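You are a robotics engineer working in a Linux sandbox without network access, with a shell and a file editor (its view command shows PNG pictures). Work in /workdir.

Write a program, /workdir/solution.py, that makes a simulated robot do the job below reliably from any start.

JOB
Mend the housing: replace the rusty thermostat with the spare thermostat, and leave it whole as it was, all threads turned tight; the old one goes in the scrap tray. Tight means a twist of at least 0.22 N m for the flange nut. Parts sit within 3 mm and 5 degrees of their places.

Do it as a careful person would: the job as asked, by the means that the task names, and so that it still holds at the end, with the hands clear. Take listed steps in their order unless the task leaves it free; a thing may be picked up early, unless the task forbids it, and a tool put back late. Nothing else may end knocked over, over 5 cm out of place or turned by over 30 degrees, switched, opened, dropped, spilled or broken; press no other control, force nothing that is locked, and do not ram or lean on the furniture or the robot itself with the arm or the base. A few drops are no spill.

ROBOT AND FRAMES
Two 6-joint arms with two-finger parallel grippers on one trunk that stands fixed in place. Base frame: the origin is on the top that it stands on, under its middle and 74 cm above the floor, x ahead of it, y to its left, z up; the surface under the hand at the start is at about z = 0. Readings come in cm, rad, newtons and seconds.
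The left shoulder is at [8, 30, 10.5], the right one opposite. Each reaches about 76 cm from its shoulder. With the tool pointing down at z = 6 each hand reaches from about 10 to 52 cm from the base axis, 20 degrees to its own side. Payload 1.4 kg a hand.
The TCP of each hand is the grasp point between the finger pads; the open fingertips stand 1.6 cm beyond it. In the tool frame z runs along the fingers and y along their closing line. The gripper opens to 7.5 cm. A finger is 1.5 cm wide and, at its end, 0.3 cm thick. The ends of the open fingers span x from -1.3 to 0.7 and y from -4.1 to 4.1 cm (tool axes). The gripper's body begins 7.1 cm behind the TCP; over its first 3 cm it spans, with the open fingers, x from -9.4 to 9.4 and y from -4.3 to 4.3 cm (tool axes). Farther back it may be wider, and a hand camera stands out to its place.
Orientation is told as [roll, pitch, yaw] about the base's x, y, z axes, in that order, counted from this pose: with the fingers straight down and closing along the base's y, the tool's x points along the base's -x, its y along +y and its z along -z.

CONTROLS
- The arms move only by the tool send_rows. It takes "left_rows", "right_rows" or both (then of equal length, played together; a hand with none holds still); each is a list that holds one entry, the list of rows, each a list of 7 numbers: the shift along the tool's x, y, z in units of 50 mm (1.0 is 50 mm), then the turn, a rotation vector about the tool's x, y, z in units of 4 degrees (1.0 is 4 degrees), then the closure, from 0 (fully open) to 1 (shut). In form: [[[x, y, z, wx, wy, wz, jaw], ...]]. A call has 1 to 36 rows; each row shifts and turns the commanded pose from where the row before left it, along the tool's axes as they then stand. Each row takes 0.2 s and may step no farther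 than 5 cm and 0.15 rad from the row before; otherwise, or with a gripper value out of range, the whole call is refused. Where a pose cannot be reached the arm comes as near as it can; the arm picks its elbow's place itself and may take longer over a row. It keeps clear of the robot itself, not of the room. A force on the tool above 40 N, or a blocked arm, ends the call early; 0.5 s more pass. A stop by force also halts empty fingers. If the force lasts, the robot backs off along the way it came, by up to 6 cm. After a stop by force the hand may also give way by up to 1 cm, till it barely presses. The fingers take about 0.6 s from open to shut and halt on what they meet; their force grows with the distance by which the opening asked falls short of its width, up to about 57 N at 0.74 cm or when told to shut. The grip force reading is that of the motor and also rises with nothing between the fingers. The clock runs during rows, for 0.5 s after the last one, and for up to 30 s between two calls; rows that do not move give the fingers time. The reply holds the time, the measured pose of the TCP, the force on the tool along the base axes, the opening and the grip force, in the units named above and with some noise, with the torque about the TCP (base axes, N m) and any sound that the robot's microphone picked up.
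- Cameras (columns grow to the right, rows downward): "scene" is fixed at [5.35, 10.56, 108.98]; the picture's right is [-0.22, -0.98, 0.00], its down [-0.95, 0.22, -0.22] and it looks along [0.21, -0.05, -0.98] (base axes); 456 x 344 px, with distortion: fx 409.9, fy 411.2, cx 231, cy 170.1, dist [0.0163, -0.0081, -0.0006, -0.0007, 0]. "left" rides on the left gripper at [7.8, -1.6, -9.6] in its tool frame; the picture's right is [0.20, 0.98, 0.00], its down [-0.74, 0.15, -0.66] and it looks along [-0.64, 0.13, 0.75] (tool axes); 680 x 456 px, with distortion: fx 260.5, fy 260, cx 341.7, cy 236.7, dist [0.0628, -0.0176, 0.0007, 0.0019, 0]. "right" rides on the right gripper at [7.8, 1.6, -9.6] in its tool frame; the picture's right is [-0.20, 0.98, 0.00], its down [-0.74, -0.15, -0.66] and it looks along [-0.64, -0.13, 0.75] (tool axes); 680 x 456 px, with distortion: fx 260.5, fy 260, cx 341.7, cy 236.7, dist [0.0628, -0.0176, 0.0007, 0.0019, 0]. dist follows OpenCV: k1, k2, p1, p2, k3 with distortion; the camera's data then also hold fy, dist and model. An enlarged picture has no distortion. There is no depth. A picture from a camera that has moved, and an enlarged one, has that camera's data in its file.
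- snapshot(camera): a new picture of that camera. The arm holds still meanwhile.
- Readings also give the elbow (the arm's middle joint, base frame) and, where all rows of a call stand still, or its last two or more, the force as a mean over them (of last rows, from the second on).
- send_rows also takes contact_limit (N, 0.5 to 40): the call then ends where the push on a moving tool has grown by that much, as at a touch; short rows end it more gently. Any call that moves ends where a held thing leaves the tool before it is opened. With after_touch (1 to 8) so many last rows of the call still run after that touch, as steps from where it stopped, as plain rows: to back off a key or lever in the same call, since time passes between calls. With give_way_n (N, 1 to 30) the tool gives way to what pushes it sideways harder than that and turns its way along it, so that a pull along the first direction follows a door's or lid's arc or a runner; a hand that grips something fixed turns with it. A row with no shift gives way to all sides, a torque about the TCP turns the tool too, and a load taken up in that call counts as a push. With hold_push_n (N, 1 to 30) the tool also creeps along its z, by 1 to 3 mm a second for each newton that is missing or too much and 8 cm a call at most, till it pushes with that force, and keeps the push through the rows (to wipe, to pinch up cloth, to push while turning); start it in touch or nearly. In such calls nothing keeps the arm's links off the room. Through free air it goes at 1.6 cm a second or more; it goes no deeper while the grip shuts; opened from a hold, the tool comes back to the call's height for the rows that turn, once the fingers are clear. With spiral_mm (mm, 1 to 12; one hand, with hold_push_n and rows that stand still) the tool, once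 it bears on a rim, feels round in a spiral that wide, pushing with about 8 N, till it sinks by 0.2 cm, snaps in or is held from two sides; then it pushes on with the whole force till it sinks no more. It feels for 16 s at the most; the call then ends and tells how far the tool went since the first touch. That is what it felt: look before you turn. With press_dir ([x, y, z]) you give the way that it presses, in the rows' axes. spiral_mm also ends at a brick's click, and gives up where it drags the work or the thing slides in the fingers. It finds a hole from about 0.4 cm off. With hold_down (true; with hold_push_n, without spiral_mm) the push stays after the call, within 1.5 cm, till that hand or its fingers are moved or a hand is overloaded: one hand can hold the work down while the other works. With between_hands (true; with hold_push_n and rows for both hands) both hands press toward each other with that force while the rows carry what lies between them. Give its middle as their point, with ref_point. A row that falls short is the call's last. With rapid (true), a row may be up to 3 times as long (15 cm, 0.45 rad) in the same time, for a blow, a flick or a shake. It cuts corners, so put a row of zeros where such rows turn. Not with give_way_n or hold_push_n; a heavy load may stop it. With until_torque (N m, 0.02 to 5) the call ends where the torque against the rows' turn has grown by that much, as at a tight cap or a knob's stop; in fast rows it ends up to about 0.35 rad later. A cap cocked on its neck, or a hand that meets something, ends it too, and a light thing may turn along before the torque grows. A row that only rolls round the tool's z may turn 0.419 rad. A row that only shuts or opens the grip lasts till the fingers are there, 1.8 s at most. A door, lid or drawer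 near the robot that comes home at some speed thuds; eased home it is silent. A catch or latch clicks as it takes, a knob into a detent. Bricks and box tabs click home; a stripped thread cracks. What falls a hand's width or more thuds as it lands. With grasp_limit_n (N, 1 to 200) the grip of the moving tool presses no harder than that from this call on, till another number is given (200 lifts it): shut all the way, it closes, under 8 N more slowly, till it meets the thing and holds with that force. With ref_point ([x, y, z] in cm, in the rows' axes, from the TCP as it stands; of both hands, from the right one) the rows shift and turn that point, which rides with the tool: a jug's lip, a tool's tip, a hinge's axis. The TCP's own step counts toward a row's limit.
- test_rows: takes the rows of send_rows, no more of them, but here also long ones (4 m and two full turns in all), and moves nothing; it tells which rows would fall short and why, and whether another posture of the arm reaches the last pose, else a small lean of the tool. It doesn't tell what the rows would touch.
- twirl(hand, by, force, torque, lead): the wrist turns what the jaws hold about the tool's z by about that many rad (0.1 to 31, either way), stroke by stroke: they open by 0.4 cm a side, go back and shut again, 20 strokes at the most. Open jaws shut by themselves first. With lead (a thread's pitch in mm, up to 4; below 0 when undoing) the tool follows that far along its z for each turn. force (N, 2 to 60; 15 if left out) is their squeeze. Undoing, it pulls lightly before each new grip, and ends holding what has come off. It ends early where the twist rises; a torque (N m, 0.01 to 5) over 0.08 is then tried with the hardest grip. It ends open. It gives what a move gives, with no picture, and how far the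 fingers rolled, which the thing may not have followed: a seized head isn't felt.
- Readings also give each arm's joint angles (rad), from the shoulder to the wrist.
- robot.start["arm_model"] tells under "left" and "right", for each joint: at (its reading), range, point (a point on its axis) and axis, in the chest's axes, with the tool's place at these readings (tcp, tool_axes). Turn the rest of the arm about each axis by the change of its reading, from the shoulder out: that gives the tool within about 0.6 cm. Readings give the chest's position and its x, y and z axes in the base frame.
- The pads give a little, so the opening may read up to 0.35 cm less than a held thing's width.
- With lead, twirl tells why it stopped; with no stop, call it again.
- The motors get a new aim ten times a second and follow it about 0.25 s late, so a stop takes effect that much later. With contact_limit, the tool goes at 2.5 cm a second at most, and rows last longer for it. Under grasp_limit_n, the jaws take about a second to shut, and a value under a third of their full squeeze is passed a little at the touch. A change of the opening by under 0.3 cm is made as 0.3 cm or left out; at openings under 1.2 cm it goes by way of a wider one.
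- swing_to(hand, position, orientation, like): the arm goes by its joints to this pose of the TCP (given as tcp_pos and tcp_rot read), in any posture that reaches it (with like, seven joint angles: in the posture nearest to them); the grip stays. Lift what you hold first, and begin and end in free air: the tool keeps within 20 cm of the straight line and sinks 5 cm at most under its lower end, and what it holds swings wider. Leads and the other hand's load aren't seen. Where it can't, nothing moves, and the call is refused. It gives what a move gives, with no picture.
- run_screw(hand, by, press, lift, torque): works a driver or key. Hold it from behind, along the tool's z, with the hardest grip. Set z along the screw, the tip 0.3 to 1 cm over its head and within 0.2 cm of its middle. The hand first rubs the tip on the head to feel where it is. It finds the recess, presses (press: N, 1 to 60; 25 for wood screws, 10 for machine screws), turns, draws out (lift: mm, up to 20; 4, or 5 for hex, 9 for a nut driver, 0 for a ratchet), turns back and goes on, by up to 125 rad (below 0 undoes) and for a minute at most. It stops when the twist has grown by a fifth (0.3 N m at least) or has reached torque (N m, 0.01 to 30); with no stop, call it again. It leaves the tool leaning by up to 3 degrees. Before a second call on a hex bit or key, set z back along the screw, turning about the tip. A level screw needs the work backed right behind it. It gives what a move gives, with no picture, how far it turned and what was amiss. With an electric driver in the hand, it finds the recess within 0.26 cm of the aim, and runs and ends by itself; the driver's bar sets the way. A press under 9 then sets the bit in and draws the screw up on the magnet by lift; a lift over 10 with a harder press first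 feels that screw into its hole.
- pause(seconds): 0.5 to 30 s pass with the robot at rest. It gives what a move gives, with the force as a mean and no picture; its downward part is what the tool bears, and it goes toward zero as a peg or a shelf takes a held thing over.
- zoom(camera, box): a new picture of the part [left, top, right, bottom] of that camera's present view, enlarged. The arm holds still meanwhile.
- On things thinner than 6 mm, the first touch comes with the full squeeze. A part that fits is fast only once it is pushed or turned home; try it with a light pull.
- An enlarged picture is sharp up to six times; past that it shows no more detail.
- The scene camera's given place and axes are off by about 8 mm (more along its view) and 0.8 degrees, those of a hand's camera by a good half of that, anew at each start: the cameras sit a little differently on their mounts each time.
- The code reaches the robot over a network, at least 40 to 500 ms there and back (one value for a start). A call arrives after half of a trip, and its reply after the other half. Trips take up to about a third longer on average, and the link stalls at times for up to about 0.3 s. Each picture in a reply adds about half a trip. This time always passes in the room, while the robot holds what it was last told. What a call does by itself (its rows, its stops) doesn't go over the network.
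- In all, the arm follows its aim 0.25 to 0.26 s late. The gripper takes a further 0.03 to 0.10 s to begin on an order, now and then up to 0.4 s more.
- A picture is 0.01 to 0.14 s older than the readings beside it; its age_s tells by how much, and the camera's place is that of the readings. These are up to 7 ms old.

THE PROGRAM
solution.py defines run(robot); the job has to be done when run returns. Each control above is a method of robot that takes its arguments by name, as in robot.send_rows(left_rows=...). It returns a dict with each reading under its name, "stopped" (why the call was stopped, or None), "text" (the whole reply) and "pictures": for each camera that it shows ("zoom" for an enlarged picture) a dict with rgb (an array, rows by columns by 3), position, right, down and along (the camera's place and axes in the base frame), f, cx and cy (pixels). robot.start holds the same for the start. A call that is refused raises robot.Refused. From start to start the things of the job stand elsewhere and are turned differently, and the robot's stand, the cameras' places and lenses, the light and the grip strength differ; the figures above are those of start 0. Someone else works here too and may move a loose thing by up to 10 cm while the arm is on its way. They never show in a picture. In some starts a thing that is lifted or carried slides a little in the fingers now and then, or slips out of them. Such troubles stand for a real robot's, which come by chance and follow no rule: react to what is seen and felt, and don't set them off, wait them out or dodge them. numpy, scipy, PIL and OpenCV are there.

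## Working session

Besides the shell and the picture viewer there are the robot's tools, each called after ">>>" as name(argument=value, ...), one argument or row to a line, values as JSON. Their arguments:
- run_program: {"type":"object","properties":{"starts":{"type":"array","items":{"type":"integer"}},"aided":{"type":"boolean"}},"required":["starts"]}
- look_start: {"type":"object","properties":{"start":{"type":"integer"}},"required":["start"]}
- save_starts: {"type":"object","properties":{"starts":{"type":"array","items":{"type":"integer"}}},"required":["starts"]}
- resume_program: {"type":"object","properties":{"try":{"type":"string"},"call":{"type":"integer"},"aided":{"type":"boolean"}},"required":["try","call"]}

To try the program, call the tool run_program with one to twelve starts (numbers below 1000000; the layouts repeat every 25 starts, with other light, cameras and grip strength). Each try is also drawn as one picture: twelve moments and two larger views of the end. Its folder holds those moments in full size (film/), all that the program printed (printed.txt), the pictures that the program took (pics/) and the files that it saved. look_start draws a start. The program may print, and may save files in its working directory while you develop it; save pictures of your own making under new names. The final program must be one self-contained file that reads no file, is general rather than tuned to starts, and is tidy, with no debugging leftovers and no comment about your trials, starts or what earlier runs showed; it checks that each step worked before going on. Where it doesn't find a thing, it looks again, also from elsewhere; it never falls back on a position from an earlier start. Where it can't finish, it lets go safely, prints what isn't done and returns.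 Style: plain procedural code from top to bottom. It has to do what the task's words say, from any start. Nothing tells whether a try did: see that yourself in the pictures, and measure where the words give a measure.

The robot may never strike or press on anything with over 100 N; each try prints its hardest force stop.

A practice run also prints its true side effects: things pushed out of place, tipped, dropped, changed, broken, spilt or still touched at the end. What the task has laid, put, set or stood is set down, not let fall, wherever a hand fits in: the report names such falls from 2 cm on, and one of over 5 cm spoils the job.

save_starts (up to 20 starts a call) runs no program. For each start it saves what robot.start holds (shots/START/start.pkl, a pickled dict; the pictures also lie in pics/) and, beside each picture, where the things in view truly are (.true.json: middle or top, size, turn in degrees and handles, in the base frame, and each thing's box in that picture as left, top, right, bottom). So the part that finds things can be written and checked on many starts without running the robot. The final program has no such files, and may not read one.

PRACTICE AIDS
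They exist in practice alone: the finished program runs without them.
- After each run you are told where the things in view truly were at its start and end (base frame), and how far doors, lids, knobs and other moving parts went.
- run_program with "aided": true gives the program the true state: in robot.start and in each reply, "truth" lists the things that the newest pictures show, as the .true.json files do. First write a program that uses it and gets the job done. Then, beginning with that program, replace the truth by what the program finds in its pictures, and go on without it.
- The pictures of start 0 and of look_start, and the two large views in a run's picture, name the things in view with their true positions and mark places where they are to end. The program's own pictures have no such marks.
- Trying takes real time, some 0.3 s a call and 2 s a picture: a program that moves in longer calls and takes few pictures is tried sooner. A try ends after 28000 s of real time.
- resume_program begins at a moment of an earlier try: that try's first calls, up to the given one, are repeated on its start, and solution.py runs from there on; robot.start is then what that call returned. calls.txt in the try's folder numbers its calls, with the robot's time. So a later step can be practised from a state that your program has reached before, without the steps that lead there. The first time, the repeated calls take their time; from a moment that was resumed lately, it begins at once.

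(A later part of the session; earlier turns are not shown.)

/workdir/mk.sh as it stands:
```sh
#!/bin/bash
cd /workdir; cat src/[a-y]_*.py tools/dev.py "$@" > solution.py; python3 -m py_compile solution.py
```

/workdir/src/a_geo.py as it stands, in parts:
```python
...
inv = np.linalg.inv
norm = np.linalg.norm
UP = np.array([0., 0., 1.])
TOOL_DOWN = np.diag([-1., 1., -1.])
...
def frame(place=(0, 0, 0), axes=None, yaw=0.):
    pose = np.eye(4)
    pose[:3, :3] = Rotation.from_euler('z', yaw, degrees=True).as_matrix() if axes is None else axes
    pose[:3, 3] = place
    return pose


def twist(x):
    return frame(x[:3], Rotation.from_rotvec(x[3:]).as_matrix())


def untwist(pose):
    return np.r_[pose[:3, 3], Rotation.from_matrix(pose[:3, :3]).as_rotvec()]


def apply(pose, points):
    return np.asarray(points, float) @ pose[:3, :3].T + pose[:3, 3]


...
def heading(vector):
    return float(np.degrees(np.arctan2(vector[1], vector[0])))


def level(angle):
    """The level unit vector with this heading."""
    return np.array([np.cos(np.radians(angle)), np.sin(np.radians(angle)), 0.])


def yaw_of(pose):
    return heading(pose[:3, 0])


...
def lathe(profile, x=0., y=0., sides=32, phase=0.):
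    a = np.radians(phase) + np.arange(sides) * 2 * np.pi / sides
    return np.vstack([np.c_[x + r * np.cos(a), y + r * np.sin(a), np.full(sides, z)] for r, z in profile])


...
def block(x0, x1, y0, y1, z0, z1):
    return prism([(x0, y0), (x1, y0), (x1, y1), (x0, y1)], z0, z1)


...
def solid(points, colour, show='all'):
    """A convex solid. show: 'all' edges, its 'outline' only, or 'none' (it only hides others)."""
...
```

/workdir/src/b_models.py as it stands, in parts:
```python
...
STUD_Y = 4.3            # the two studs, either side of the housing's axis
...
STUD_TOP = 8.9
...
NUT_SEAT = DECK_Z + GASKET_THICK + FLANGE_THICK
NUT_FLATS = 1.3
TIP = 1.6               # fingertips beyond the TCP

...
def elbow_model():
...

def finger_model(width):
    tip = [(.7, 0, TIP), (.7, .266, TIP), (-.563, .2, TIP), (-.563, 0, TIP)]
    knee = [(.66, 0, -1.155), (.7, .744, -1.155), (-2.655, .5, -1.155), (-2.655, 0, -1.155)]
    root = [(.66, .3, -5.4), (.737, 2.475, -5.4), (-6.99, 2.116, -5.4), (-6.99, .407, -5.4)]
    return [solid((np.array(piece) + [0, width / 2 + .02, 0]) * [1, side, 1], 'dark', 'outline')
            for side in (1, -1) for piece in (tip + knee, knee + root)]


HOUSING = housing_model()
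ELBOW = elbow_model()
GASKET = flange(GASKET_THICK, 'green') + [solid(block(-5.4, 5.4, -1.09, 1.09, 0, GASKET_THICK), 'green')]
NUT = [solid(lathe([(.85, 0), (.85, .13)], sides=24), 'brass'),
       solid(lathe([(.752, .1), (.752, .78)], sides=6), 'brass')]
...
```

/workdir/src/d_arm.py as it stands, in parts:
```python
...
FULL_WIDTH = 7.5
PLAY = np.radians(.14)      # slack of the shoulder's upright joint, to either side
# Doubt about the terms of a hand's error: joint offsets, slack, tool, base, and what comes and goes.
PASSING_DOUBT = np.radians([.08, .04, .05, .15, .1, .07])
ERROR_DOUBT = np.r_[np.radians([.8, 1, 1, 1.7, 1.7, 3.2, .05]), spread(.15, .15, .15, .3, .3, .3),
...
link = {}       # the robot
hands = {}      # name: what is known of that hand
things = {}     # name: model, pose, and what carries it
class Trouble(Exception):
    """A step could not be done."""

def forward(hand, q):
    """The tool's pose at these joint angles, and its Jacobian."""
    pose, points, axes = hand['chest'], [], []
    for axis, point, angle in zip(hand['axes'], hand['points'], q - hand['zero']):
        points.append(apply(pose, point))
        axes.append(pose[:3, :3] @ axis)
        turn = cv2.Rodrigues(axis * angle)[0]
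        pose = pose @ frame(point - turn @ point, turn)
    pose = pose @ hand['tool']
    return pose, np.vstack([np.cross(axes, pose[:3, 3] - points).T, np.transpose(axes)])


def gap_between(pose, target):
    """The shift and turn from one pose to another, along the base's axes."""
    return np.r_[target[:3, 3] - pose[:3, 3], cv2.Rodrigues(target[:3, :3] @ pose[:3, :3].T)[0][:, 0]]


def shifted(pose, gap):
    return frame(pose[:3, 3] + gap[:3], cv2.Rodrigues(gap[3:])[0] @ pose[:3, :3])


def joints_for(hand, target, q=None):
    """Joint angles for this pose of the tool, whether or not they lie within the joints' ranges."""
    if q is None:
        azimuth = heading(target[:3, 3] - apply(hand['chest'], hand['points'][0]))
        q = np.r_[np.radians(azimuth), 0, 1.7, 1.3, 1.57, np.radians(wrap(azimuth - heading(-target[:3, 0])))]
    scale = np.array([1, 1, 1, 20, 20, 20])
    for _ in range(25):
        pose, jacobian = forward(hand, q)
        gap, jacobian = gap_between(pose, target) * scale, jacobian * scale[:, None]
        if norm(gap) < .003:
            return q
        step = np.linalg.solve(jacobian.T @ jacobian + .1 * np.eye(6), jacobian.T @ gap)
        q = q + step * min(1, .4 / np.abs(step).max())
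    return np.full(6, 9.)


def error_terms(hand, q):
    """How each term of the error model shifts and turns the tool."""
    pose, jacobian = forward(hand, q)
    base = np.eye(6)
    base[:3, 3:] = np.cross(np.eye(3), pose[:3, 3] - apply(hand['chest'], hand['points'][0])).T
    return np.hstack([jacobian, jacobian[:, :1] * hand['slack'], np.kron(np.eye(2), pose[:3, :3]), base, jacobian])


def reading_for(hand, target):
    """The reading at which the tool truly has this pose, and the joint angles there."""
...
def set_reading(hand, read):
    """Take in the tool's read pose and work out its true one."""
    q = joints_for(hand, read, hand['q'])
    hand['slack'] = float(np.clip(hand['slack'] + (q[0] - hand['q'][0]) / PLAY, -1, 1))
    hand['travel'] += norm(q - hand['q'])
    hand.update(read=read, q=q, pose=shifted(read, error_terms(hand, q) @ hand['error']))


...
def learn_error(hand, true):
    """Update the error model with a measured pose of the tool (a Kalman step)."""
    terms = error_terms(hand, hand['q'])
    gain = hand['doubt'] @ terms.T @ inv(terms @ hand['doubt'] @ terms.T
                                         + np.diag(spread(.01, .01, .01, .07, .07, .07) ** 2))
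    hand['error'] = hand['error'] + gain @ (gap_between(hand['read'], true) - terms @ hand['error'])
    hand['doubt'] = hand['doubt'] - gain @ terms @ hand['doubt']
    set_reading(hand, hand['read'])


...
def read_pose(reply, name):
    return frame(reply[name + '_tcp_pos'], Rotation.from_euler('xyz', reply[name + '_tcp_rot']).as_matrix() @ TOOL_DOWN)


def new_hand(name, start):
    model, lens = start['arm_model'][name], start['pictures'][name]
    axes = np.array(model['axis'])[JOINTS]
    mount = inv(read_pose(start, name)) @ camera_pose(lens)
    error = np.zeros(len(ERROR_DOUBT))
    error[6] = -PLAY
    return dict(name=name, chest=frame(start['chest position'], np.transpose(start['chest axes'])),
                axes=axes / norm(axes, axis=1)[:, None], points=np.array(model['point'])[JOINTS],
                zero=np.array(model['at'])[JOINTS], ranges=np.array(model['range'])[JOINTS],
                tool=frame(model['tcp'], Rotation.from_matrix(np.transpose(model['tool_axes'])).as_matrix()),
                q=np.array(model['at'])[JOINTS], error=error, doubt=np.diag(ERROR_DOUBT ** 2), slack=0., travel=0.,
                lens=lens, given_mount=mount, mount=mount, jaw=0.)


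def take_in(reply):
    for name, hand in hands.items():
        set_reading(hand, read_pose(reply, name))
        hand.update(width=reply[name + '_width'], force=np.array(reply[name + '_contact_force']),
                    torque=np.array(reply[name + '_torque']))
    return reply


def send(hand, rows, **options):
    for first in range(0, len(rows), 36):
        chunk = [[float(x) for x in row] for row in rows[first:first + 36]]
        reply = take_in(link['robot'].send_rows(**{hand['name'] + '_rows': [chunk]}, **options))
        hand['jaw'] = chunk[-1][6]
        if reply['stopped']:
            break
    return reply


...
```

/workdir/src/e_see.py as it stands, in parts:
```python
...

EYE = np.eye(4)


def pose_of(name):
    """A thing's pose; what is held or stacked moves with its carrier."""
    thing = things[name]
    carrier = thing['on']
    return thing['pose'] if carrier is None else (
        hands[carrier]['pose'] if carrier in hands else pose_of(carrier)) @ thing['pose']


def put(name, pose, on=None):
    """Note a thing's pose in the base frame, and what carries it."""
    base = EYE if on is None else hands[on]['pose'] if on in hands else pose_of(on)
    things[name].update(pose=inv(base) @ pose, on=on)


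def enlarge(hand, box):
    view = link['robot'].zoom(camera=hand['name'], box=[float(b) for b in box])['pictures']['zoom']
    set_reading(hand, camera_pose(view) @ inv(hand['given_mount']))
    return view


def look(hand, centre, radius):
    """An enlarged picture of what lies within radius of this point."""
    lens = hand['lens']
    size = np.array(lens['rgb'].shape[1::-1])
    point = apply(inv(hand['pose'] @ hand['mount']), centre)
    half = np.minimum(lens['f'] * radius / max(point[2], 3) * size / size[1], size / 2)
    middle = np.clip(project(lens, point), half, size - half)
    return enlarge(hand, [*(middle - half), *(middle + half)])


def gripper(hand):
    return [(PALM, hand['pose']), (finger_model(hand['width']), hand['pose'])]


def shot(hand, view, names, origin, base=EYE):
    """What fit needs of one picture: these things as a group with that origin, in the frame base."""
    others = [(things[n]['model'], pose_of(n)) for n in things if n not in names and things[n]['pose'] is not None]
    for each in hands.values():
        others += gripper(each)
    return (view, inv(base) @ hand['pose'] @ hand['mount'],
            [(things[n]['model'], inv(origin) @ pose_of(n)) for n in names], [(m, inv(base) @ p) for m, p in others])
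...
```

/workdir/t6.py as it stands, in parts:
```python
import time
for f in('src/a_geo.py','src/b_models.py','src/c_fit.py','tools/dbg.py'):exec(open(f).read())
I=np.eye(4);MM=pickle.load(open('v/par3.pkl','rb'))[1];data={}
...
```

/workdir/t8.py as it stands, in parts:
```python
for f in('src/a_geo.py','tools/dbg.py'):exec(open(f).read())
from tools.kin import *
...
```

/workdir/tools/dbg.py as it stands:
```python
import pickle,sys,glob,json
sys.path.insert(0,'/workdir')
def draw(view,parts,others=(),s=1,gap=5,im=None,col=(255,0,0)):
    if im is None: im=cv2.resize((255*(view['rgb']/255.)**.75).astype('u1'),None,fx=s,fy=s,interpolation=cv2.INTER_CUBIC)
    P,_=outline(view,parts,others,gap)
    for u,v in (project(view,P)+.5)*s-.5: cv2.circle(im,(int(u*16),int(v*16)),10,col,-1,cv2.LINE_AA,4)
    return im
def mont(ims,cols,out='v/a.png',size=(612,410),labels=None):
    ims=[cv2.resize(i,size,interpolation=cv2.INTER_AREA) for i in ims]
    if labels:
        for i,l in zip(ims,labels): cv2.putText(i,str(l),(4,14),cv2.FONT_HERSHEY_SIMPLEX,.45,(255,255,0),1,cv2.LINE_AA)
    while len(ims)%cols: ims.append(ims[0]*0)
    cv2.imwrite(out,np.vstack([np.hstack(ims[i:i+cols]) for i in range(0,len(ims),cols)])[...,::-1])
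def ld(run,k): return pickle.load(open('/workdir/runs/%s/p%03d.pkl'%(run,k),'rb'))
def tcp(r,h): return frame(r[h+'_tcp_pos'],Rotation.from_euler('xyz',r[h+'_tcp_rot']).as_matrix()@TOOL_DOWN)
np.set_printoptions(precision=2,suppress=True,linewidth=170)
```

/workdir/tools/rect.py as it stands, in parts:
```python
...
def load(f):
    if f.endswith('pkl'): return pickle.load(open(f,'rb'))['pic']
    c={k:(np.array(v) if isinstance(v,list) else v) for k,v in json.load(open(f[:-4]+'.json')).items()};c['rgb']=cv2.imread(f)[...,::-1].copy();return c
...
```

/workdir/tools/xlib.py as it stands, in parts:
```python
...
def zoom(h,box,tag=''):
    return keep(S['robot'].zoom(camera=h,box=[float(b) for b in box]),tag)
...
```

```bash
cd /workdir && cat > tools/load.py <<'E'
import glob,pickle
for f in sorted(glob.glob('/workdir/src/[a-y]_*.py')):exec(compile(open(f).read(),f,'exec'))
exec(open('/workdir/tools/dbg.py').read())
E
cat > t9.py <<'E'
exec(open('tools/load.py').read())
for s in (0,1):
  log,h=pickle.load(open('runs/013_start%d/log.pkl'%s,'rb'));qp=None
  for k,(aim,r1,r2,F,t) in enumerate(log[:30 if s==0 else 14]):
    qa,q1,q2=[joints_for(h,p) for p in(aim,r1,r2)]
    if qp is not None:print(k,np.degrees(qa-qp),np.degrees(qa-q1),np.degrees(q2-q1).round(2)[[0,1,3]] if k%3==0 else '')
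    qp=qa
E
python3 t9.py
```

```text
1 [-0.56  2.07 -2.02  0.13  0.35  1.13] [-0.2   0.44 -0.45  0.05  0.25  0.45] 
2 [-1.16 -0.46  1.61 -1.41 -0.12  2.27] [-0.18 -0.06  0.48 -0.53  0.07  0.46] 
3 [ 0.51  0.38  0.59 -0.95 -0.15 -1.07] [ 0.03 -0.06  0.57 -0.34 -0.06 -0.27] [-0.   -0.05  0.03]
4 [-0.   -0.31 -3.01  3.32  0.   -0.  ] [ 0.07 -0.39  0.59 -0.3  -0.08 -0.23] 
5 [ 0.    0.31  3.01 -3.32 -0.    0.  ] [ 0.3  -0.03  0.66 -0.47 -0.06 -0.12] 
6 [-0.3   0.61  0.14 -0.75 -0.22 -0.54] [-0.02  0.18  0.65 -0.53 -0.26 -0.16] [ 0.06 -0.06  0.  ]
7 [-0.18 -0.21 -0.43  0.61 -0.13  0.99] [ 0.05  0.01  0.26 -0.04 -0.22  0.33] 
8 [-0.23  0.29 -0.18 -0.07 -0.19 -0.17] [-0.16  0.16  0.09 -0.06 -0.31  0.3 ] 
9 [ 0.08 -0.43  0.62 -0.19 -0.11  0.13] [ 0.14 -0.25  0.71 -0.31 -0.11  0.47] [0. 0. 0.]
10 [ -6.71 -21.41  13.51   7.94   0.57 -37.59] [-0.32 -0.08  0.39 -0.06  0.02 -0.49] 
11 [ 2.77  1.19 -2.04  1.4  -0.16 -3.37] [ 0.11 -0.08  0.28 -0.13 -0.   -0.31] 
12 [ 0.03  1.9  -0.15 -1.69 -0.19  1.59] [-0.06  0.14  0.18 -0.22  0.08  0.  ] [0.21 0.27 0.03]
13 [ 1.14 -2.66  2.39  0.4  -0.31  5.49] [ 0.09 -0.41  0.4   0.13  0.2   0.2 ] 
14 [ 0.    0.09 -3.5   3.4   0.    0.  ] [ 0.03 -0.4   0.34  0.15 -0.03  0.03] 
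15 [-0.   -0.09  3.5  -3.4  -0.   -0.  ] [-0.   -0.38  0.36 -0.13  0.01  0.11] [0.02 0.02 0.1 ]
16 [-0.27 -0.63  0.17  0.37 -0.05  0.16] [-0.12 -0.41  0.23  0.08  0.1   0.14] 
17 [-0.35  0.17 -0.02 -0.12 -0.16 -0.61] [-0.16 -0.17  0.09 -0.05 -0.17 -0.39] 
18 [-0.16  0.34  0.26 -0.48 -0.12  0.23] [-0.32  0.19  0.16  0.04 -0.23 -0.16] [ 0.04 -0.05  0.  ]
19 [-0.02 -0.14 -0.01  0.24  0.07  0.13] [-0.28  0.03  0.04  0.26 -0.22  0.02] 
20 [ 42.61   0.45   3.34  -4.68   0.92 -72.32] [ 0.01 -0.06 -0.02 -0.08  0.16 -0.31] 
21 [-0.25  0.28  1.7  -2.18  0.37  4.69] [ 0.12  0.23 -0.37  0.22  0.24  0.38] [0.09 0.02 0.02]
22 [ 0.16 -2.58  0.79  1.4   0.4  -8.52] [ 0.04 -0.37  0.18  0.6   0.09 -0.59] 
23 [-2.22  4.1  -2.97 -1.14  0.16  2.66] [-0.08  0.46 -0.72  0.48  0.2   0.17] 
24 [ 0.   -0.21 -3.21  3.42 -0.    0.  ] [-0.19  0.1  -0.33  0.58  0.17  0.17] [-0.03 -0.07 -0.09]
25 [-0.    0.21  3.21 -3.42  0.   -0.  ] [-0.07  0.46  0.05 -0.04  0.13  0.06] 
26 [ 0.02  0.02  0.24 -0.32  0.11  0.4 ] [-0.31  0.37  0.23 -0.24 -0.05 -0.02] 
27 [ 0.18  0.95 -0.09 -0.58 -0.09 -0.4 ] [ 0.04  0.51 -0.06 -0.26  0.04  0.1 ] [0.02 0.08 0.12]
28 [-0.01 -0.43  0.71 -0.34 -0.03  0.3 ] [-0.2   0.04  0.27 -0.37 -0.12 -0.12] 
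29 [ 0.01 -0.3   0.35 -0.13 -0.07 -0.54] [-0.09 -0.22  0.22 -0.4  -0.04 -0.28] 
1 [-0.55  2.07 -2.02  0.13  0.35  1.13] [-0.04  0.36 -0.26 -0.08  0.38  0.27] 
2 [-1.16 -0.46  1.61 -1.41 -0.12  2.27] [ 0.02 -0.07  0.23 -0.32  0.17  0.49] 
3 [ 0.51  0.38  0.59 -0.95 -0.15 -1.07] [ 0.23  0.12  0.39 -0.48  0.06  0.1 ] [-0.02 -0.03 -0.01]
4 [-0.   -0.31 -3.02  3.32  0.   -0.  ] [ 0.08 -0.04 -0.29  0.08  0.09  0.06] 
5 [ 0.    0.31  3.02 -3.32 -0.    0.  ] [ 0.11  0.23  0.28 -0.23  0.08  0.09] 
6 [-0.3   0.61  0.14 -0.75 -0.22 -0.54] [-0.07  0.41  0.13 -0.43 -0.18 -0.33] [ 0.03 -0.03 -0.01]
7 [-0.18 -0.21 -0.43  0.61 -0.13  0.99] [-0.19  0.24 -0.31  0.14 -0.31  0.26] 
8 [-0.23  0.29 -0.18 -0.07 -0.19 -0.17] [-0.06  0.13 -0.06 -0.14 -0.07  0.11] 
9 [ 0.08 -0.43  0.62 -0.19 -0.11  0.13] [-0.   -0.23  0.22 -0.25 -0.22  0.22] [ 0.    0.01 -0.04]
10 [ -6.73 -21.39  13.49   7.94   0.56 -37.61] [-0.07 -0.71  0.46  0.56  0.   -0.19] 
11 [ 2.77  1.19 -2.04  1.4  -0.16 -3.37] [ 0.62 -0.19  0.13  0.27  0.07  0.26] 
12 [ 0.03  1.89 -0.15 -1.69 -0.19  1.59] [ 0.18 -0.25  0.2  -0.34 -0.12  0.53] [ 0.1   0.01 -0.11]
13 [ 1.15 -2.66  2.39  0.4  -0.31  5.49] [ 0.32 -0.38  0.24  0.25 -0.11  0.43] 
```

```bash
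cd /workdir && sed -n '322,332p' runs/011_start0/calls.txt; cat > x3.py <<'E'

def run(robot):
    print(robot.start['text'])
    robot.snapshot(camera='right');robot.zoom(camera='right',box=[240,120,440,254])
E
./mk.sh x3.py
```

```text
322 432.1 s send_rows
323 432.3 s zoom
324 432.8 s zoom
325 435.5 s send_rows
326 436.6 s send_rows
327 437.9 s send_rows
328 440.6 s send_rows
329 441.8 s send_rows
330 442.0 s zoom
331 442.5 s zoom
332 445.1 s send_rows
```

>>> resume_program(
  try="011_start0",
  call=326,
)

```text
start 0: the program ran to its end; ended at 437 s after 2 calls; force stops 1, the hardest at 45 N; side effects: th outlet is still touched; th nut is still touched; picture: runs/014_start0/film.png
truly, at the start (base frame, cm): spare thermostat middle [15.3, -3.8, 2.5], turned 83.0 degrees; green gasket middle [34.0, -11.0, 6.8], turned -90.0 degrees; outlet elbow middle [35.1, -11.0, 10.9], turned -90.0 degrees; flange nut middle [34.0, -6.7, 8.2], turned -90.0 degrees; flange nut middle [34.0, -15.3, 8.2], turned -90.0 degrees; scrap top [26.8, 20.5, 0.4], turned -83.0 degrees; gasket rest middle [26.0, -31.0, 0.6], turned -90.0 degrees; scrap tray middle [26.8, 20.5, 1.1], turned -83.0 degrees; bench spanner middle [41.5, 13.3, 1.4], turned -112.0 degrees; spanner rest middle [41.5, 13.3, 0.6], turned -112.0 degrees; leaflet middle [62.8, -19.5, 13.3], turned -100.0 degrees; thermostat holder middle [29.0, 7.0, 1.7], turned -90.0 degrees
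truly, at the end (base frame, cm): spare thermostat middle [15.3, -3.8, 2.5], turned 83.0 degrees; green gasket middle [34.0, -11.0, 6.8], turned -89.0 degrees; outlet elbow middle [35.2, -11.0, 10.9], turned -89.0 degrees; flange nut middle [34.0, -6.7, 8.2], turned -89.0 degrees; flange nut middle [33.9, -15.4, 9.0], turned -27.0 degrees; scrap top [26.8, 20.5, 0.4], turned -83.0 degrees; scrap tray middle [26.8, 20.5, 1.1], turned -83.0 degrees; bench spanner middle [41.5, 13.3, 1.4], turned -112.0 degrees; spanner rest middle [41.5, 13.3, 0.6], turned -112.0 degrees; gasket rest middle [26.0, -31.0, 0.6], turned -90.0 degrees; thermostat holder middle [29.0, 7.0, 1.7], turned -90.0 degrees; leaflet middle [62.8, -19.5, 13.3], turned -100.0 degrees
t: 436.6
left_tcp_pos: [39.85, 29.66, 11.23]
left_tcp_rot: [-0.005, 0.014, 0.002]
left_contact_force: [0.0, -0.5, -0.4]
left_torque: [0.04, 0.01, 0.0]
left_width: 7.5
left_grasp_force: 0.1
left_joint angles: [0.007, 0.445, 0.0, 1.33, 1.379, 1.566, 0.009]
left_elbow: [19.41, 29.9, 34.3]
right_tcp_pos: [32.71, -14.62, 10.55]
right_tcp_rot: [0.058, -0.035, -0.981]
right_contact_force: [-0.4, -0.6, 2.0]
right_torque: [-0.01, -0.2, 0.27]
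right_width: 2.2
right_grasp_force: 0.1
right_joint angles: [0.394, 0.105, 0.0, 1.787, 1.185, 1.593, 1.374]
right_elbow: [10.4, -28.21, 36.8]
right joints allow a turn about the tool's z of: [0.524, -3.665]
chest position: [0.0, 0.02, 10.52]
chest axes: [[1.0, 0.0, 0.0], [0.0, 1.0, 0.0], [0.0, 0.0, 1.0]]
stops so far: 1, the hardest at 45 N
stopped in row 3 (right hand): the force on the tool passed its limit at 45 N (the readings are from after the stop); the commanded pose is now the measured one
```

```bash
cd /workdir && cat > t9.py <<'E'
exec(open('tools/load.py').read())
for s in (0,1,3):
  log,h=pickle.load(open('runs/013_start%d/log.pkl'%s,'rb'))
  Q=np.degrees([[joints_for(h,p) for p in l[:3]] for l in log]);o=[]
  for j in range(6):
    dq=Q[1:,0,j]-Q[:-1,2,j];lag=(Q[1:,0,j]-Q[1:,1,j]);m=np.abs(dq)>.7
    A=np.c_[np.sign(dq),np.ones(len(dq))][m];c=np.linalg.lstsq(A,lag[m],rcond=None)[0];o.append([*c,np.std(lag[m]-A@c)])
  print(np.array(o).T)
E
python3 t9.py; python3 - <<'E'
import json,glob
for s in range(25):
    T={}
    for f in glob.glob('/workdir/shots/%d/pics/*.true.json'%s):
        for t in json.load(open(f))['things']:T[t['name']]=t
    g=lambda n:(T[n]['centre'][:2],T[n]['yaw']) if n in T else None
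    print(s,g('green gasket') and g('green gasket')[0],'spare',g('spare thermostat'),'tray',g('scrap tray'),'span',g('bench spanner'),'leaf',g('leaflet'))
E
```

```text
[[ 0.18  0.25  0.24  0.23  0.15  0.26]
 [-0.02  0.01  0.04 -0.08  0.02  0.  ]
 [ 0.15  0.19  0.33  0.24  0.02  0.2 ]]
[[ 0.19  0.31  0.25  0.25  0.2   0.23]
 [ 0.06 -0.06 -0.02 -0.01  0.12  0.06]
 [ 0.16  0.21  0.19  0.16  0.03  0.19]]
[[ 0.14  0.32  0.27  0.29  0.3   0.25]
 [ 0.01  0.04 -0.12  0.14  0.1   0.08]
 [ 0.15  0.15  0.19  0.17  0.06  0.22]]
0 [34.0, -11.0] spare ([15.3, -3.8], 83.0) tray ([26.8, 20.5], -83.0) span ([41.5, 13.3], -112.0) leaf ([62.8, -19.5], -100.0)
1 [34.0, -11.0] spare ([21.2, -9.1], -1.0) tray ([26.3, 20.5], -112.0) span ([43.7, 11.4], -112.0) leaf ([66.6, -16.8], -98.0)
2 [34.0, -11.0] spare ([31.8, -0.8], -5.0) tray ([27.9, 21.6], -123.0) span ([40.9, 14.2], -78.0) leaf ([62.0, -18.9], -79.0)
3 [34.0, -16.0] spare ([14.8, -3.4], 93.0) tray ([27.6, 22.2], -72.0) span ([49.9, -5.1], -74.0) leaf ([68.6, -8.9], -87.0)
4 [34.0, -16.0] spare ([23.5, -13.2], -68.0) tray ([29.7, 17.6], -75.0) span ([41.6, 13.0], -84.0) leaf ([64.8, -26.0], -75.0)
5 [34.0, -11.0] spare ([18.9, -8.2], 164.0) tray ([27.3, 21.3], -89.0) span ([41.8, 9.4], -62.0) leaf ([64.1, -6.0], -102.0)
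6 [34.0, -11.0] spare ([19.7, -11.9], -60.0) tray ([29.9, 27.0], -119.0) span ([42.7, 8.6], -93.0) leaf ([61.1, -16.3], -78.0)
7 [29.0, -11.0] spare ([14.6, 2.5], -112.0) tray ([25.4, 23.4], -96.0) span ([36.9, 16.6], -99.0) leaf ([54.9, -9.1], -94.0)
8 [34.0, -11.0] spare ([20.8, -4.8], -92.0) tray ([28.0, 23.5], -100.0) span ([39.5, 14.8], -99.0) leaf ([61.6, -12.8], -108.0)
9 [34.0, -21.0] spare ([38.0, -3.6], 50.0) tray ([27.8, 16.6], -119.0) span ([47.9, 3.9], -69.0) leaf ([62.3, -30.2], -106.0)
10 [34.0, -21.0] spare ([35.4, -9.7], -110.0) tray ([14.7, 7.0], -57.0) span ([44.4, 5.3], -82.0) leaf ([55.0, -29.1], -86.0)
11 [34.0, -11.0] spare ([18.6, -8.7], -7.0) tray ([29.4, 22.7], -82.0) span ([47.8, 15.1], -109.0) leaf ([67.6, -21.1], -90.0)
12 [34.0, -11.0] spare ([19.6, -6.7], -113.0) tray ([28.0, 20.3], -106.0) span ([42.4, 10.3], -71.0) leaf ([66.4, -4.7], -82.0)
13 [29.0, -16.0] spare ([19.7, -20.1], 65.0) tray ([22.5, 21.0], -120.0) span ([35.6, 13.2], -76.0) leaf ([52.2, -4.4], -85.0)
14 [34.0, -11.0] spare ([21.8, -2.7], -167.0) tray ([26.3, 21.0], -108.0) span ([47.0, 11.9], -127.0) leaf ([59.9, -24.7], -101.0)
15 [34.0, -1.0] spare ([20.9, -5.8], -22.0) tray ([30.6, 37.4], -110.0) span ([44.5, 25.3], -97.0) leaf ([66.2, 5.7], -94.0)
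16 [34.0, -21.0] spare ([13.2, -15.8], -141.0) tray ([30.9, 16.7], -99.0) span ([43.5, 6.3], -96.0) leaf ([56.8, -30.0], -103.0)
17 [34.0, -16.0] spare ([20.2, -18.4], -81.0) tray ([15.4, 12.6], -74.0) span ([44.7, 8.9], -62.0) leaf ([61.0, -24.3], -97.0)
18 [34.0, -1.0] spare ([17.8, 9.1], 90.0) tray ([28.7, 36.5], -57.0) span ([41.2, 21.3], -88.0) leaf ([59.8, -10.5], -80.0)
19 [34.0, -6.0] spare ([19.3, 4.7], 87.0) tray ([31.0, 25.0], -96.0) span ([43.1, 19.5], -101.0) leaf ([62.8, -14.5], -75.0)
20 [34.0, -16.0] spare ([20.6, -13.1], 18.0) tray ([15.1, 7.1], -60.0) span ([41.0, 6.5], -86.0) leaf ([65.3, -5.0], -75.0)
21 [34.0, -11.0] spare ([22.4, -14.2], -96.0) tray ([29.1, 21.9], -62.0) span ([41.8, 16.8], -93.0) leaf ([63.9, -11.7], -72.0)
22 [34.0, -1.0] spare ([22.3, -1.8], -13.0) tray ([31.1, 31.8], -97.0) span ([43.6, 21.0], -89.0) leaf ([59.7, 5.6], -96.0)
23 [29.0, -11.0] spare ([13.6, -10.5], 31.0) tray ([21.3, 22.2], -115.0) span ([41.7, 14.1], -95.0) leaf ([56.5, -19.2], -101.0)
24 [34.0, -21.0] spare ([20.8, -12.2], 144.0) tray ([25.3, 16.2], -85.0) span ([40.4, 6.1], -96.0) leaf ([62.9, -14.8], -100.0)
```

```bash
cd /workdir && python3 - <<'E'
s=open('src/d_arm.py').read()
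s=s[:s.index('def send(hand')]
s=s.replace('''PLAY = np.radians(.14)      # slack of the shoulder's upright joint, to either side
''','''PLAY = np.radians(.14)      # slack of the shoulder's upright joint, to either side
LAG = np.radians([.22, .2, .18, .18, .15, .18])     # how far friction and slack hold each joint back
''')
s=s.replace('''def error_terms(hand, q):''','''def error_terms(hand, q, slack=0.):''').replace("jacobian[:, :1] * hand['slack']","jacobian[:, :1] * slack")
s=s.replace("pose=shifted(read, error_terms(hand, q) @ hand['error']))","pose=shifted(read, error_terms(hand, q, hand['slack']) @ hand['error']))")
s=s.replace("    terms = error_terms(hand, hand['q'])\n    gain","    terms = error_terms(hand, hand['q'], hand['slack'])\n    gain")
s=s.replace("lens=lens, given_mount=mount, mount=mount, jaw=0.)","lens=lens, given_mount=mount, mount=mount, jaw=0., aim=read_pose(start, name),\n                drag=np.zeros(6), sag=np.zeros(6))")
s=s.replace("heading(target[:3, 3] - apply(hand['chest'], hand['points'][0]))","heading(target[:3, 3] - shoulder(hand))").replace("pose[:3, 3] - apply(hand['chest'], hand['points'][0])).T","pose[:3, 3] - shoulder(hand)).T")
s=s.replace('''def forward(hand, q):''','''def shoulder(hand):
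    return apply(hand['chest'], hand['points'][0])


def forward(hand, q):''')
s+='''def pose_of(name):
    """The pose of a hand or a thing; what is held or stacked moves with its carrier."""
    if name is None:
        return EYE
    return hands[name]['pose'] if name in hands else pose_of(things[name]['on']) @ things[name]['pose']


def put(name, pose, on=None):
    """Note a thing's pose in the base frame, and what carries it."""
    things[name].update(pose=inv(pose_of(on)) @ pose, on=on)


def tool_pose(place, yaw, tilt=0., toward=0.):
    """The tool pointing down, its camera opposite the heading yaw, leaning by tilt toward a heading."""
    lean = cv2.Rodrigues(np.cross(level(toward), UP) * np.radians(tilt))[0]
    return frame(place, lean @ frame(yaw=yaw)[:3, :3] @ TOOL_DOWN)


def raised(pose, height):
    return frame((0, 0, height)) @ pose


def miss(pose, target):
    """How far apart two poses of the tool are; a degree counts as 0.6 mm."""
    gap = gap_between(pose, target)
    return norm(gap[:3]) + 3.5 * norm(gap[3:])


# ---------------------------------------------------------------- moving

def send(hand, rows, **options):
    """Play rows and keep track of the commanded pose; tell whether they all ran."""
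    for first in range(0, len(rows), 36):
        chunk = np.array(rows[first:first + 36], float)
        reply = take_in(link['robot'].send_rows(**{hand['name'] + '_rows': [chunk.tolist()]}, **options))
        hand['jaw'] = chunk[-1, 6]
        for row in chunk:
            hand['aim'] = hand['aim'] @ twist(np.r_[row[:3] * 5, np.radians(row[3:6] * 4)])
        if reply['stopped']:
            hand['aim'] = hand['read']
            return False
    return True


def rows_between(pose, target, jaw):
    """Rows that lead straight from one commanded pose to another."""
    shift, rotation = np.split(untwist(inv(pose) @ target), 2)
    count = int(max(1, np.ceil(norm(shift) / 3), np.ceil(norm(rotation) / .147)))
    return [[*(cv2.Rodrigues(-rotation * k / count)[0] @ shift / count / 5), *np.degrees(rotation / count) / 4, jaw]
            for k in range(count)]


def jaw_rows(width):
    return [[0, 0, 0, 0, 0, 0, 1 - width / FULL_WIDTH]]


def set_jaws(hand, width, force=200):
    return send(hand, jaw_rows(width) * 2, grasp_limit_n=force)


def true_joints(hand):
    return hand['q'] + np.r_[hand['error'][6] * hand['slack'], np.zeros(5)]


def follow(hand, path, width=None):
    """Go through these true poses, aiming off for friction and sag; first set the jaws, if a width is given."""
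    rows = [] if width is None else jaw_rows(width)
    jaw, aim, before = rows[0][6] if rows else hand['jaw'], hand['aim'], true_joints(hand)
    for pose in path:
        read, q = reading_for(hand, pose)
        hand['drag'] = np.where(np.abs(q - before) > 7e-4, np.sign(q - before) * LAG, hand['drag'])
        ahead = shifted(read, forward(hand, q)[1] @ (hand['drag'] + hand['sag']))
        rows += rows_between(aim, ahead, jaw)
        aim, before = ahead, q
    return send(hand, rows)


def note_sag(hand, target, share=1.):
    """In free air, what the joints fall short by is added to their aims, up to a bound."""
    short = reading_for(hand, target)[1] - true_joints(hand)
    hand['sag'] = np.clip(hand['sag'] + share * np.clip(short, -.012, .012), -.025, .025)


def line(pose, target, step):
    gap = gap_between(pose, target)
    count = int(max(1, np.ceil(norm(gap[:3]) / step), np.ceil(norm(gap[3:]) / .13)))
    return [shifted(pose, gap * k / count) for k in range(1, count + 1)]


def trim(hand, target, within):
    """Correct the hand's pose in free air until it is within so much of the target."""
    for _ in range(6):
        if miss(hand['pose'], target) < within:
            break
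        note_sag(hand, target, .7)
        if not follow(hand, [target]):
            break
    return miss(hand['pose'], target) < 2 * within


def move(hand, target, within=.3, step=1.):
    """Go straight to a nearby pose."""
    return follow(hand, line(hand['pose'], target, step)) and trim(hand, target, within)


# ---------------------------------------------------------------- finding a way

POST = lathe([(3.5, z) for z in range(0, 60, 2)], sides=12)
BODY = [solid(block(-9.4, 9.4, -4.3, 4.3, -11.5, -7.1), 'dark'), solid(block(-9.4, 2, -7.5, 7.5, -20, -8.5), 'dark')]


def reach_to_spare(hand, pose):
    """How many degrees the joints have left at this pose; below zero it is out of reach."""
    q = reading_for(hand, pose)[1]
    return float(np.degrees(np.minimum(q - hand['ranges'][:, 0], hand['ranges'][:, 1] - q).min()))


def load_of(hand):
    return next((name for name, thing in things.items() if thing['on'] == hand['name']), None)


def obstacles(*skip):
    """Points on all that stands in the hands' way."""
    return np.vstack([POST] + [apply(pose_of(name), thing['points']) for name, thing in things.items()
                               if thing['pose'] is not None and thing['on'] not in hands and name not in skip])


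def hand_solids(width, load=None, held=None):
    """The solids of a gripper and of what it holds, in the tool's frame."""
    return BODY + finger_model(width) + ([solid(apply(held, things[load]['points']), '')] if load else [])


def room(solids, pose, points):
    """The gap between these solids at this pose and the nearest of the points."""
    local = apply(inv(pose), points)
    gap = 6.
    for body in solids:
        near = local[norm(local - body['middle'], axis=1) < body['radius'] + gap]
        if len(near):
            gap = min(gap, (near @ body['planes'][:, :3].T + body['planes'][:, 3]).max(1).min())
    return gap


def aloft(hand, pose, height):
    """The pose raised to a height, leaning outward as far as the wrist needs; None if out of reach."""
    place = np.r_[pose[:2, 3], max(height, pose[2, 3])]
    outward = np.cross(level(heading(place - shoulder(hand))), UP)
    for tilt in np.radians(np.arange(0, 50, 4)):
        leaning = frame(place, cv2.Rodrigues(outward * tilt)[0] @ pose[:3, :3])
        if reach_to_spare(hand, leaning) > 1:
            return leaning


def route(hand, target, height):
    """Up, across at this height and down again, in short steps of the joints."""
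    poses = [aloft(hand, hand['pose'], z) for z in np.arange(height, hand['pose'][2, 3], -3)[::-1]]
    poses += [aloft(hand, target, z) for z in np.arange(height, target[2, 3], -3)]
    if any(pose is None for pose in poses):
        return None
    corners = [true_joints(hand)] + [reading_for(hand, pose)[1] for pose in poses + [target]]
    path = []
    for a, b in zip(corners, corners[1:]):
        gap = gap_between(forward(hand, a)[0], forward(hand, b)[0])
        count = int(max(1, np.ceil(norm(gap[:3]) / 2.4), np.ceil(max(norm(gap[3:]), np.abs(b - a).max()) / .125)))
        for q in np.linspace(a, b, count + 1)[1:]:
            path.append(shifted(forward(hand, q)[0], error_terms(hand, q) @ hand['error']))
    return path[:-1] + [target]


def travel(hand, target, within=.3):
    """Go to a pose by the lowest way that keeps clear of everything."""
    load = load_of(hand)
    solids, points = hand_solids(hand['width'], load, load and things[load]['pose']), obstacles()
    corners = np.vstack([body['points'] for body in solids])
    best, way = -np.inf, None
    for height in range(0, 28, 2):
        path = route(hand, target, height)
        if path is None:
            continue
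        poses = [hand['pose']] + [step for a, b in zip([hand['pose']] + path, path) for step in line(a, b, 1.3)]
        gaps = np.array([[room(solids, pose, points), apply(pose, corners)[:, 2].min() - CLUTTER_HEIGHT]
                         for pose in poses])
        places = np.array([pose[:2, 3] for pose in poses])
        wanted = np.min([np.full(gaps.shape, 1.5)] + [gaps[k] - .3 + norm(places - places[k], axis=1)[:, None] * [.3, 1.5]
                                                      for k in (0, -1)], 0)
        if (gaps - wanted).min() > best:
            best, way = (gaps - wanted).min(), path
        if best > 0:
            break
    if best < -1:
        raise Trouble(f"the {hand['name']} hand has no clear way")
    return follow(hand, way) and trim(hand, target, within)
'''
open('src/d_arm.py','w').write(s)
s=open('src/e_see.py').read()
s=s[:s.index('EYE =')]+s[s.index('def enlarge'):]
open('src/e_see.py','w').write(s)
s=open('src/a_geo.py').read()
s=s.replace("UP = np","EYE = np.eye(4)\nUP = np")
open('src/a_geo.py','w').write(s)
s=open('src/b_models.py').read()
s=s.replace("TIP = 1.6 ","CLUTTER_HEIGHT = 3.3    # the holder, the tray and the tools on the bench are no higher\nTIP = 1.6 ")
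s=s.replace("def finger_model(width):",'''def thermostat_model():
    return [solid(lathe([(1.5, 0), (1.5, 3.2)]), 'steel', 'none'),
            solid(lathe([(2.7, 3.2), (2.7, 3.4)]), 'steel'),
            solid(lathe([(1.7, 3.4), (1.5, 3.7)]), 'brass'),
            solid(np.vstack([block(-2.05, 2.05, -.5, .5, 3.4, 3.41), block(-.9, .9, -.5, .5, 4.9, 5)]), 'steel')]


def surface_points(model):
    """Points about half a centimetre apart on the edges of a model."""
    points = np.vstack([np.linspace(a, b, int(norm(b - a) / .5) + 2) for body in model
                        for a, b in body['points'][body['edges']]])
    return points[np.unique((points / .3).round(), axis=0, return_index=True)[1]]


def finger_model(width):''')
s=s.replace("ELBOW = elbow_model()\n","ELBOW = elbow_model()\nTHERMOSTAT = thermostat_model()\n")
open('src/b_models.py','w').write(s)
E
cat > src/g_nut.py <<'E'


# ---------------------------------------------------------------- the nuts

NUT_OPEN = 2.           # the jaws' opening between two strokes
NUT_FREE = STUD_TOP - .27       # an undone nut rests on the stud's tip at this height
NUT_GRIP = frame((-.2, 0, .25 + TIP), TOOL_DOWN) @ frame((-.4, 0, 0))


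def stud(side, height, yaw=0.):
    """The pose of a nut on one of the studs; yaw is counted in the base frame."""
    return frame(apply(pose_of('housing'), (0, side * STUD_Y, height)), yaw=yaw)


def choose_strokes(side):
    """The hand, and the sixth of a turn through which it has most room to work this nut."""
    solids, points, options = hand_solids(NUT_OPEN), obstacles('nut +', 'nut -'), []
    points = points[(points[:, 2] > NUT_SEAT + .2) & (norm(points[:, :2] - stud(side, 0)[:2, 3], axis=1) > .6)]
    outward = yaw_of(pose_of('housing')) + 90 * side
    for hand in hands.values():
        for first in outward + np.arange(-94, 35, 4):
            spare = min(reach_to_spare(hand, stud(side, z, yaw) @ NUT_GRIP)
                        for z in (NUT_SEAT, STUD_TOP + .8) for yaw in (first, first + 60))
            if spare > 1:
                gaps = [room(solids, stud(side, NUT_SEAT, yaw) @ NUT_GRIP, points) for yaw in first + np.arange(0, 61, 10)]
                options.append((np.minimum(gaps, .6).mean() + .05 * min(spare, 6) - abs(first + 30 - outward) / 1000,
                                hand['name'], first))
    if not options:
        raise Trouble('neither hand reaches a nut')
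    return hands[max(options)[1]], max(options)[2]


def arc(side, height, first, last):
    yaws = np.linspace(first, last, int(np.ceil(abs(last - first) / 7.6)) + 1)
    return [stud(side, height, yaw) @ NUT_GRIP for yaw in yaws[1:]]
E
sed -i 's/^NUT_GRIP = .*/NUT_GRIP = frame((.2, 0, .27 + TIP), TOOL_DOWN)/' src/g_nut.py
cat > t10.py <<'E'
exec(open('tools/load.py').read())
import time
def add(n,m,p,on=None):things[n]=dict(model=m,points=surface_points(m),pose=p,on=on)
st=pickle.load(open('shots/0/start.pkl','rb'))
for n in('left','right'):hands[n]=new_hand(n,st)
take_in(st)
for H in [(34,-11),(34,-1),(34,-6),(34,-16),(34,-21),(29,-11),(29,-16)]:
    add('housing',HOUSING,frame((*H,0)));add('gasket',GASKET,frame((0,0,6.6)),'housing');add('elbow',ELBOW,frame((0,0,6.9)),'housing')
    for side in(1,-1):
        t=time.time();h,f=choose_strokes(side);P=obstacles();P=P[(P[:,2]>8)&(norm(P[:,:2]-stud(side,0)[:2,3],axis=1)>.6)]
        print(H,side,h['name'],f,np.array([room(hand_solids(2.),stud(side,7.8,y)@NUT_GRIP,P) for y in f+np.arange(0,61,10)]),[round(reach_to_spare(h,stud(side,z,y)@NUT_GRIP)) for z in(7.8,9.7) for y in(f,f+60)],len(P),round(time.time()-t,1))
E
python3 t10.py
```

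```text
(34, -11) 1 right 60.0 [0.54 0.84 1.05 1.15 1.05 0.84 0.54] [11, 14, 6, 10] 1216 0.7
(34, -11) -1 right -92.0 [1.15 1.08 0.9  0.61 0.37 0.21 0.14] [6, 17, 6, 13] 1216 1.3
(34, -1) 1 left 12.0 [0.04 0.08 0.14 0.21 0.37 0.61 0.9 ] [10, 9, 5, 9] 1216 0.8
(34, -1) -1 right -72.0 [0.9  0.61 0.37 0.21 0.14 0.08 0.04] [11, 11, 11, 7] 1216 1.1
(34, -6) 1 right 88.0 [1.15 1.08 0.9  0.61 0.37 0.21 0.14] [7, 13, 2, 8] 1216 0.6
(34, -6) -1 right -84.0 [1.1  0.95 0.67 0.35 0.24 0.13 0.06] [6, 15, 6, 11] 1216 1.3
(34, -16) 1 right 60.0 [0.54 0.84 1.05 1.15 1.05 0.84 0.54] [14, 17, 10, 13] 1216 0.9
(34, -16) -1 right -100.0 [1.05 1.15 1.05 0.84 0.54 0.32 0.16] [7, 18, 7, 14] 1216 1.3
(34, -21) 1 right 60.0 [0.54 0.84 1.05 1.15 1.05 0.84 0.54] [16, 18, 12, 14] 1216 1.4
(34, -21) -1 right -108.0 [0.9  1.08 1.15 1.01 0.79 0.48 0.26] [9, 18, 9, 14] 1216 1.3
(29, -11) 1 right 60.0 [0.54 0.84 1.05 1.15 1.05 0.84 0.54] [15, 17, 10, 13] 1216 0.6
(29, -11) -1 right -88.0 [1.15 1.01 0.79 0.48 0.26 0.1  0.03] [6, 19, 6, 14] 1216 1.3
(29, -16) 1 right 60.0 [0.54 0.84 1.05 1.15 1.05 0.84 0.54] [17, 19, 13, 14] 1216 0.8
(29, -16) -1 right -96.0 [1.1  1.13 0.98 0.73 0.42 0.21 0.11] [9, 19, 9, 15] 1216 1.4
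```

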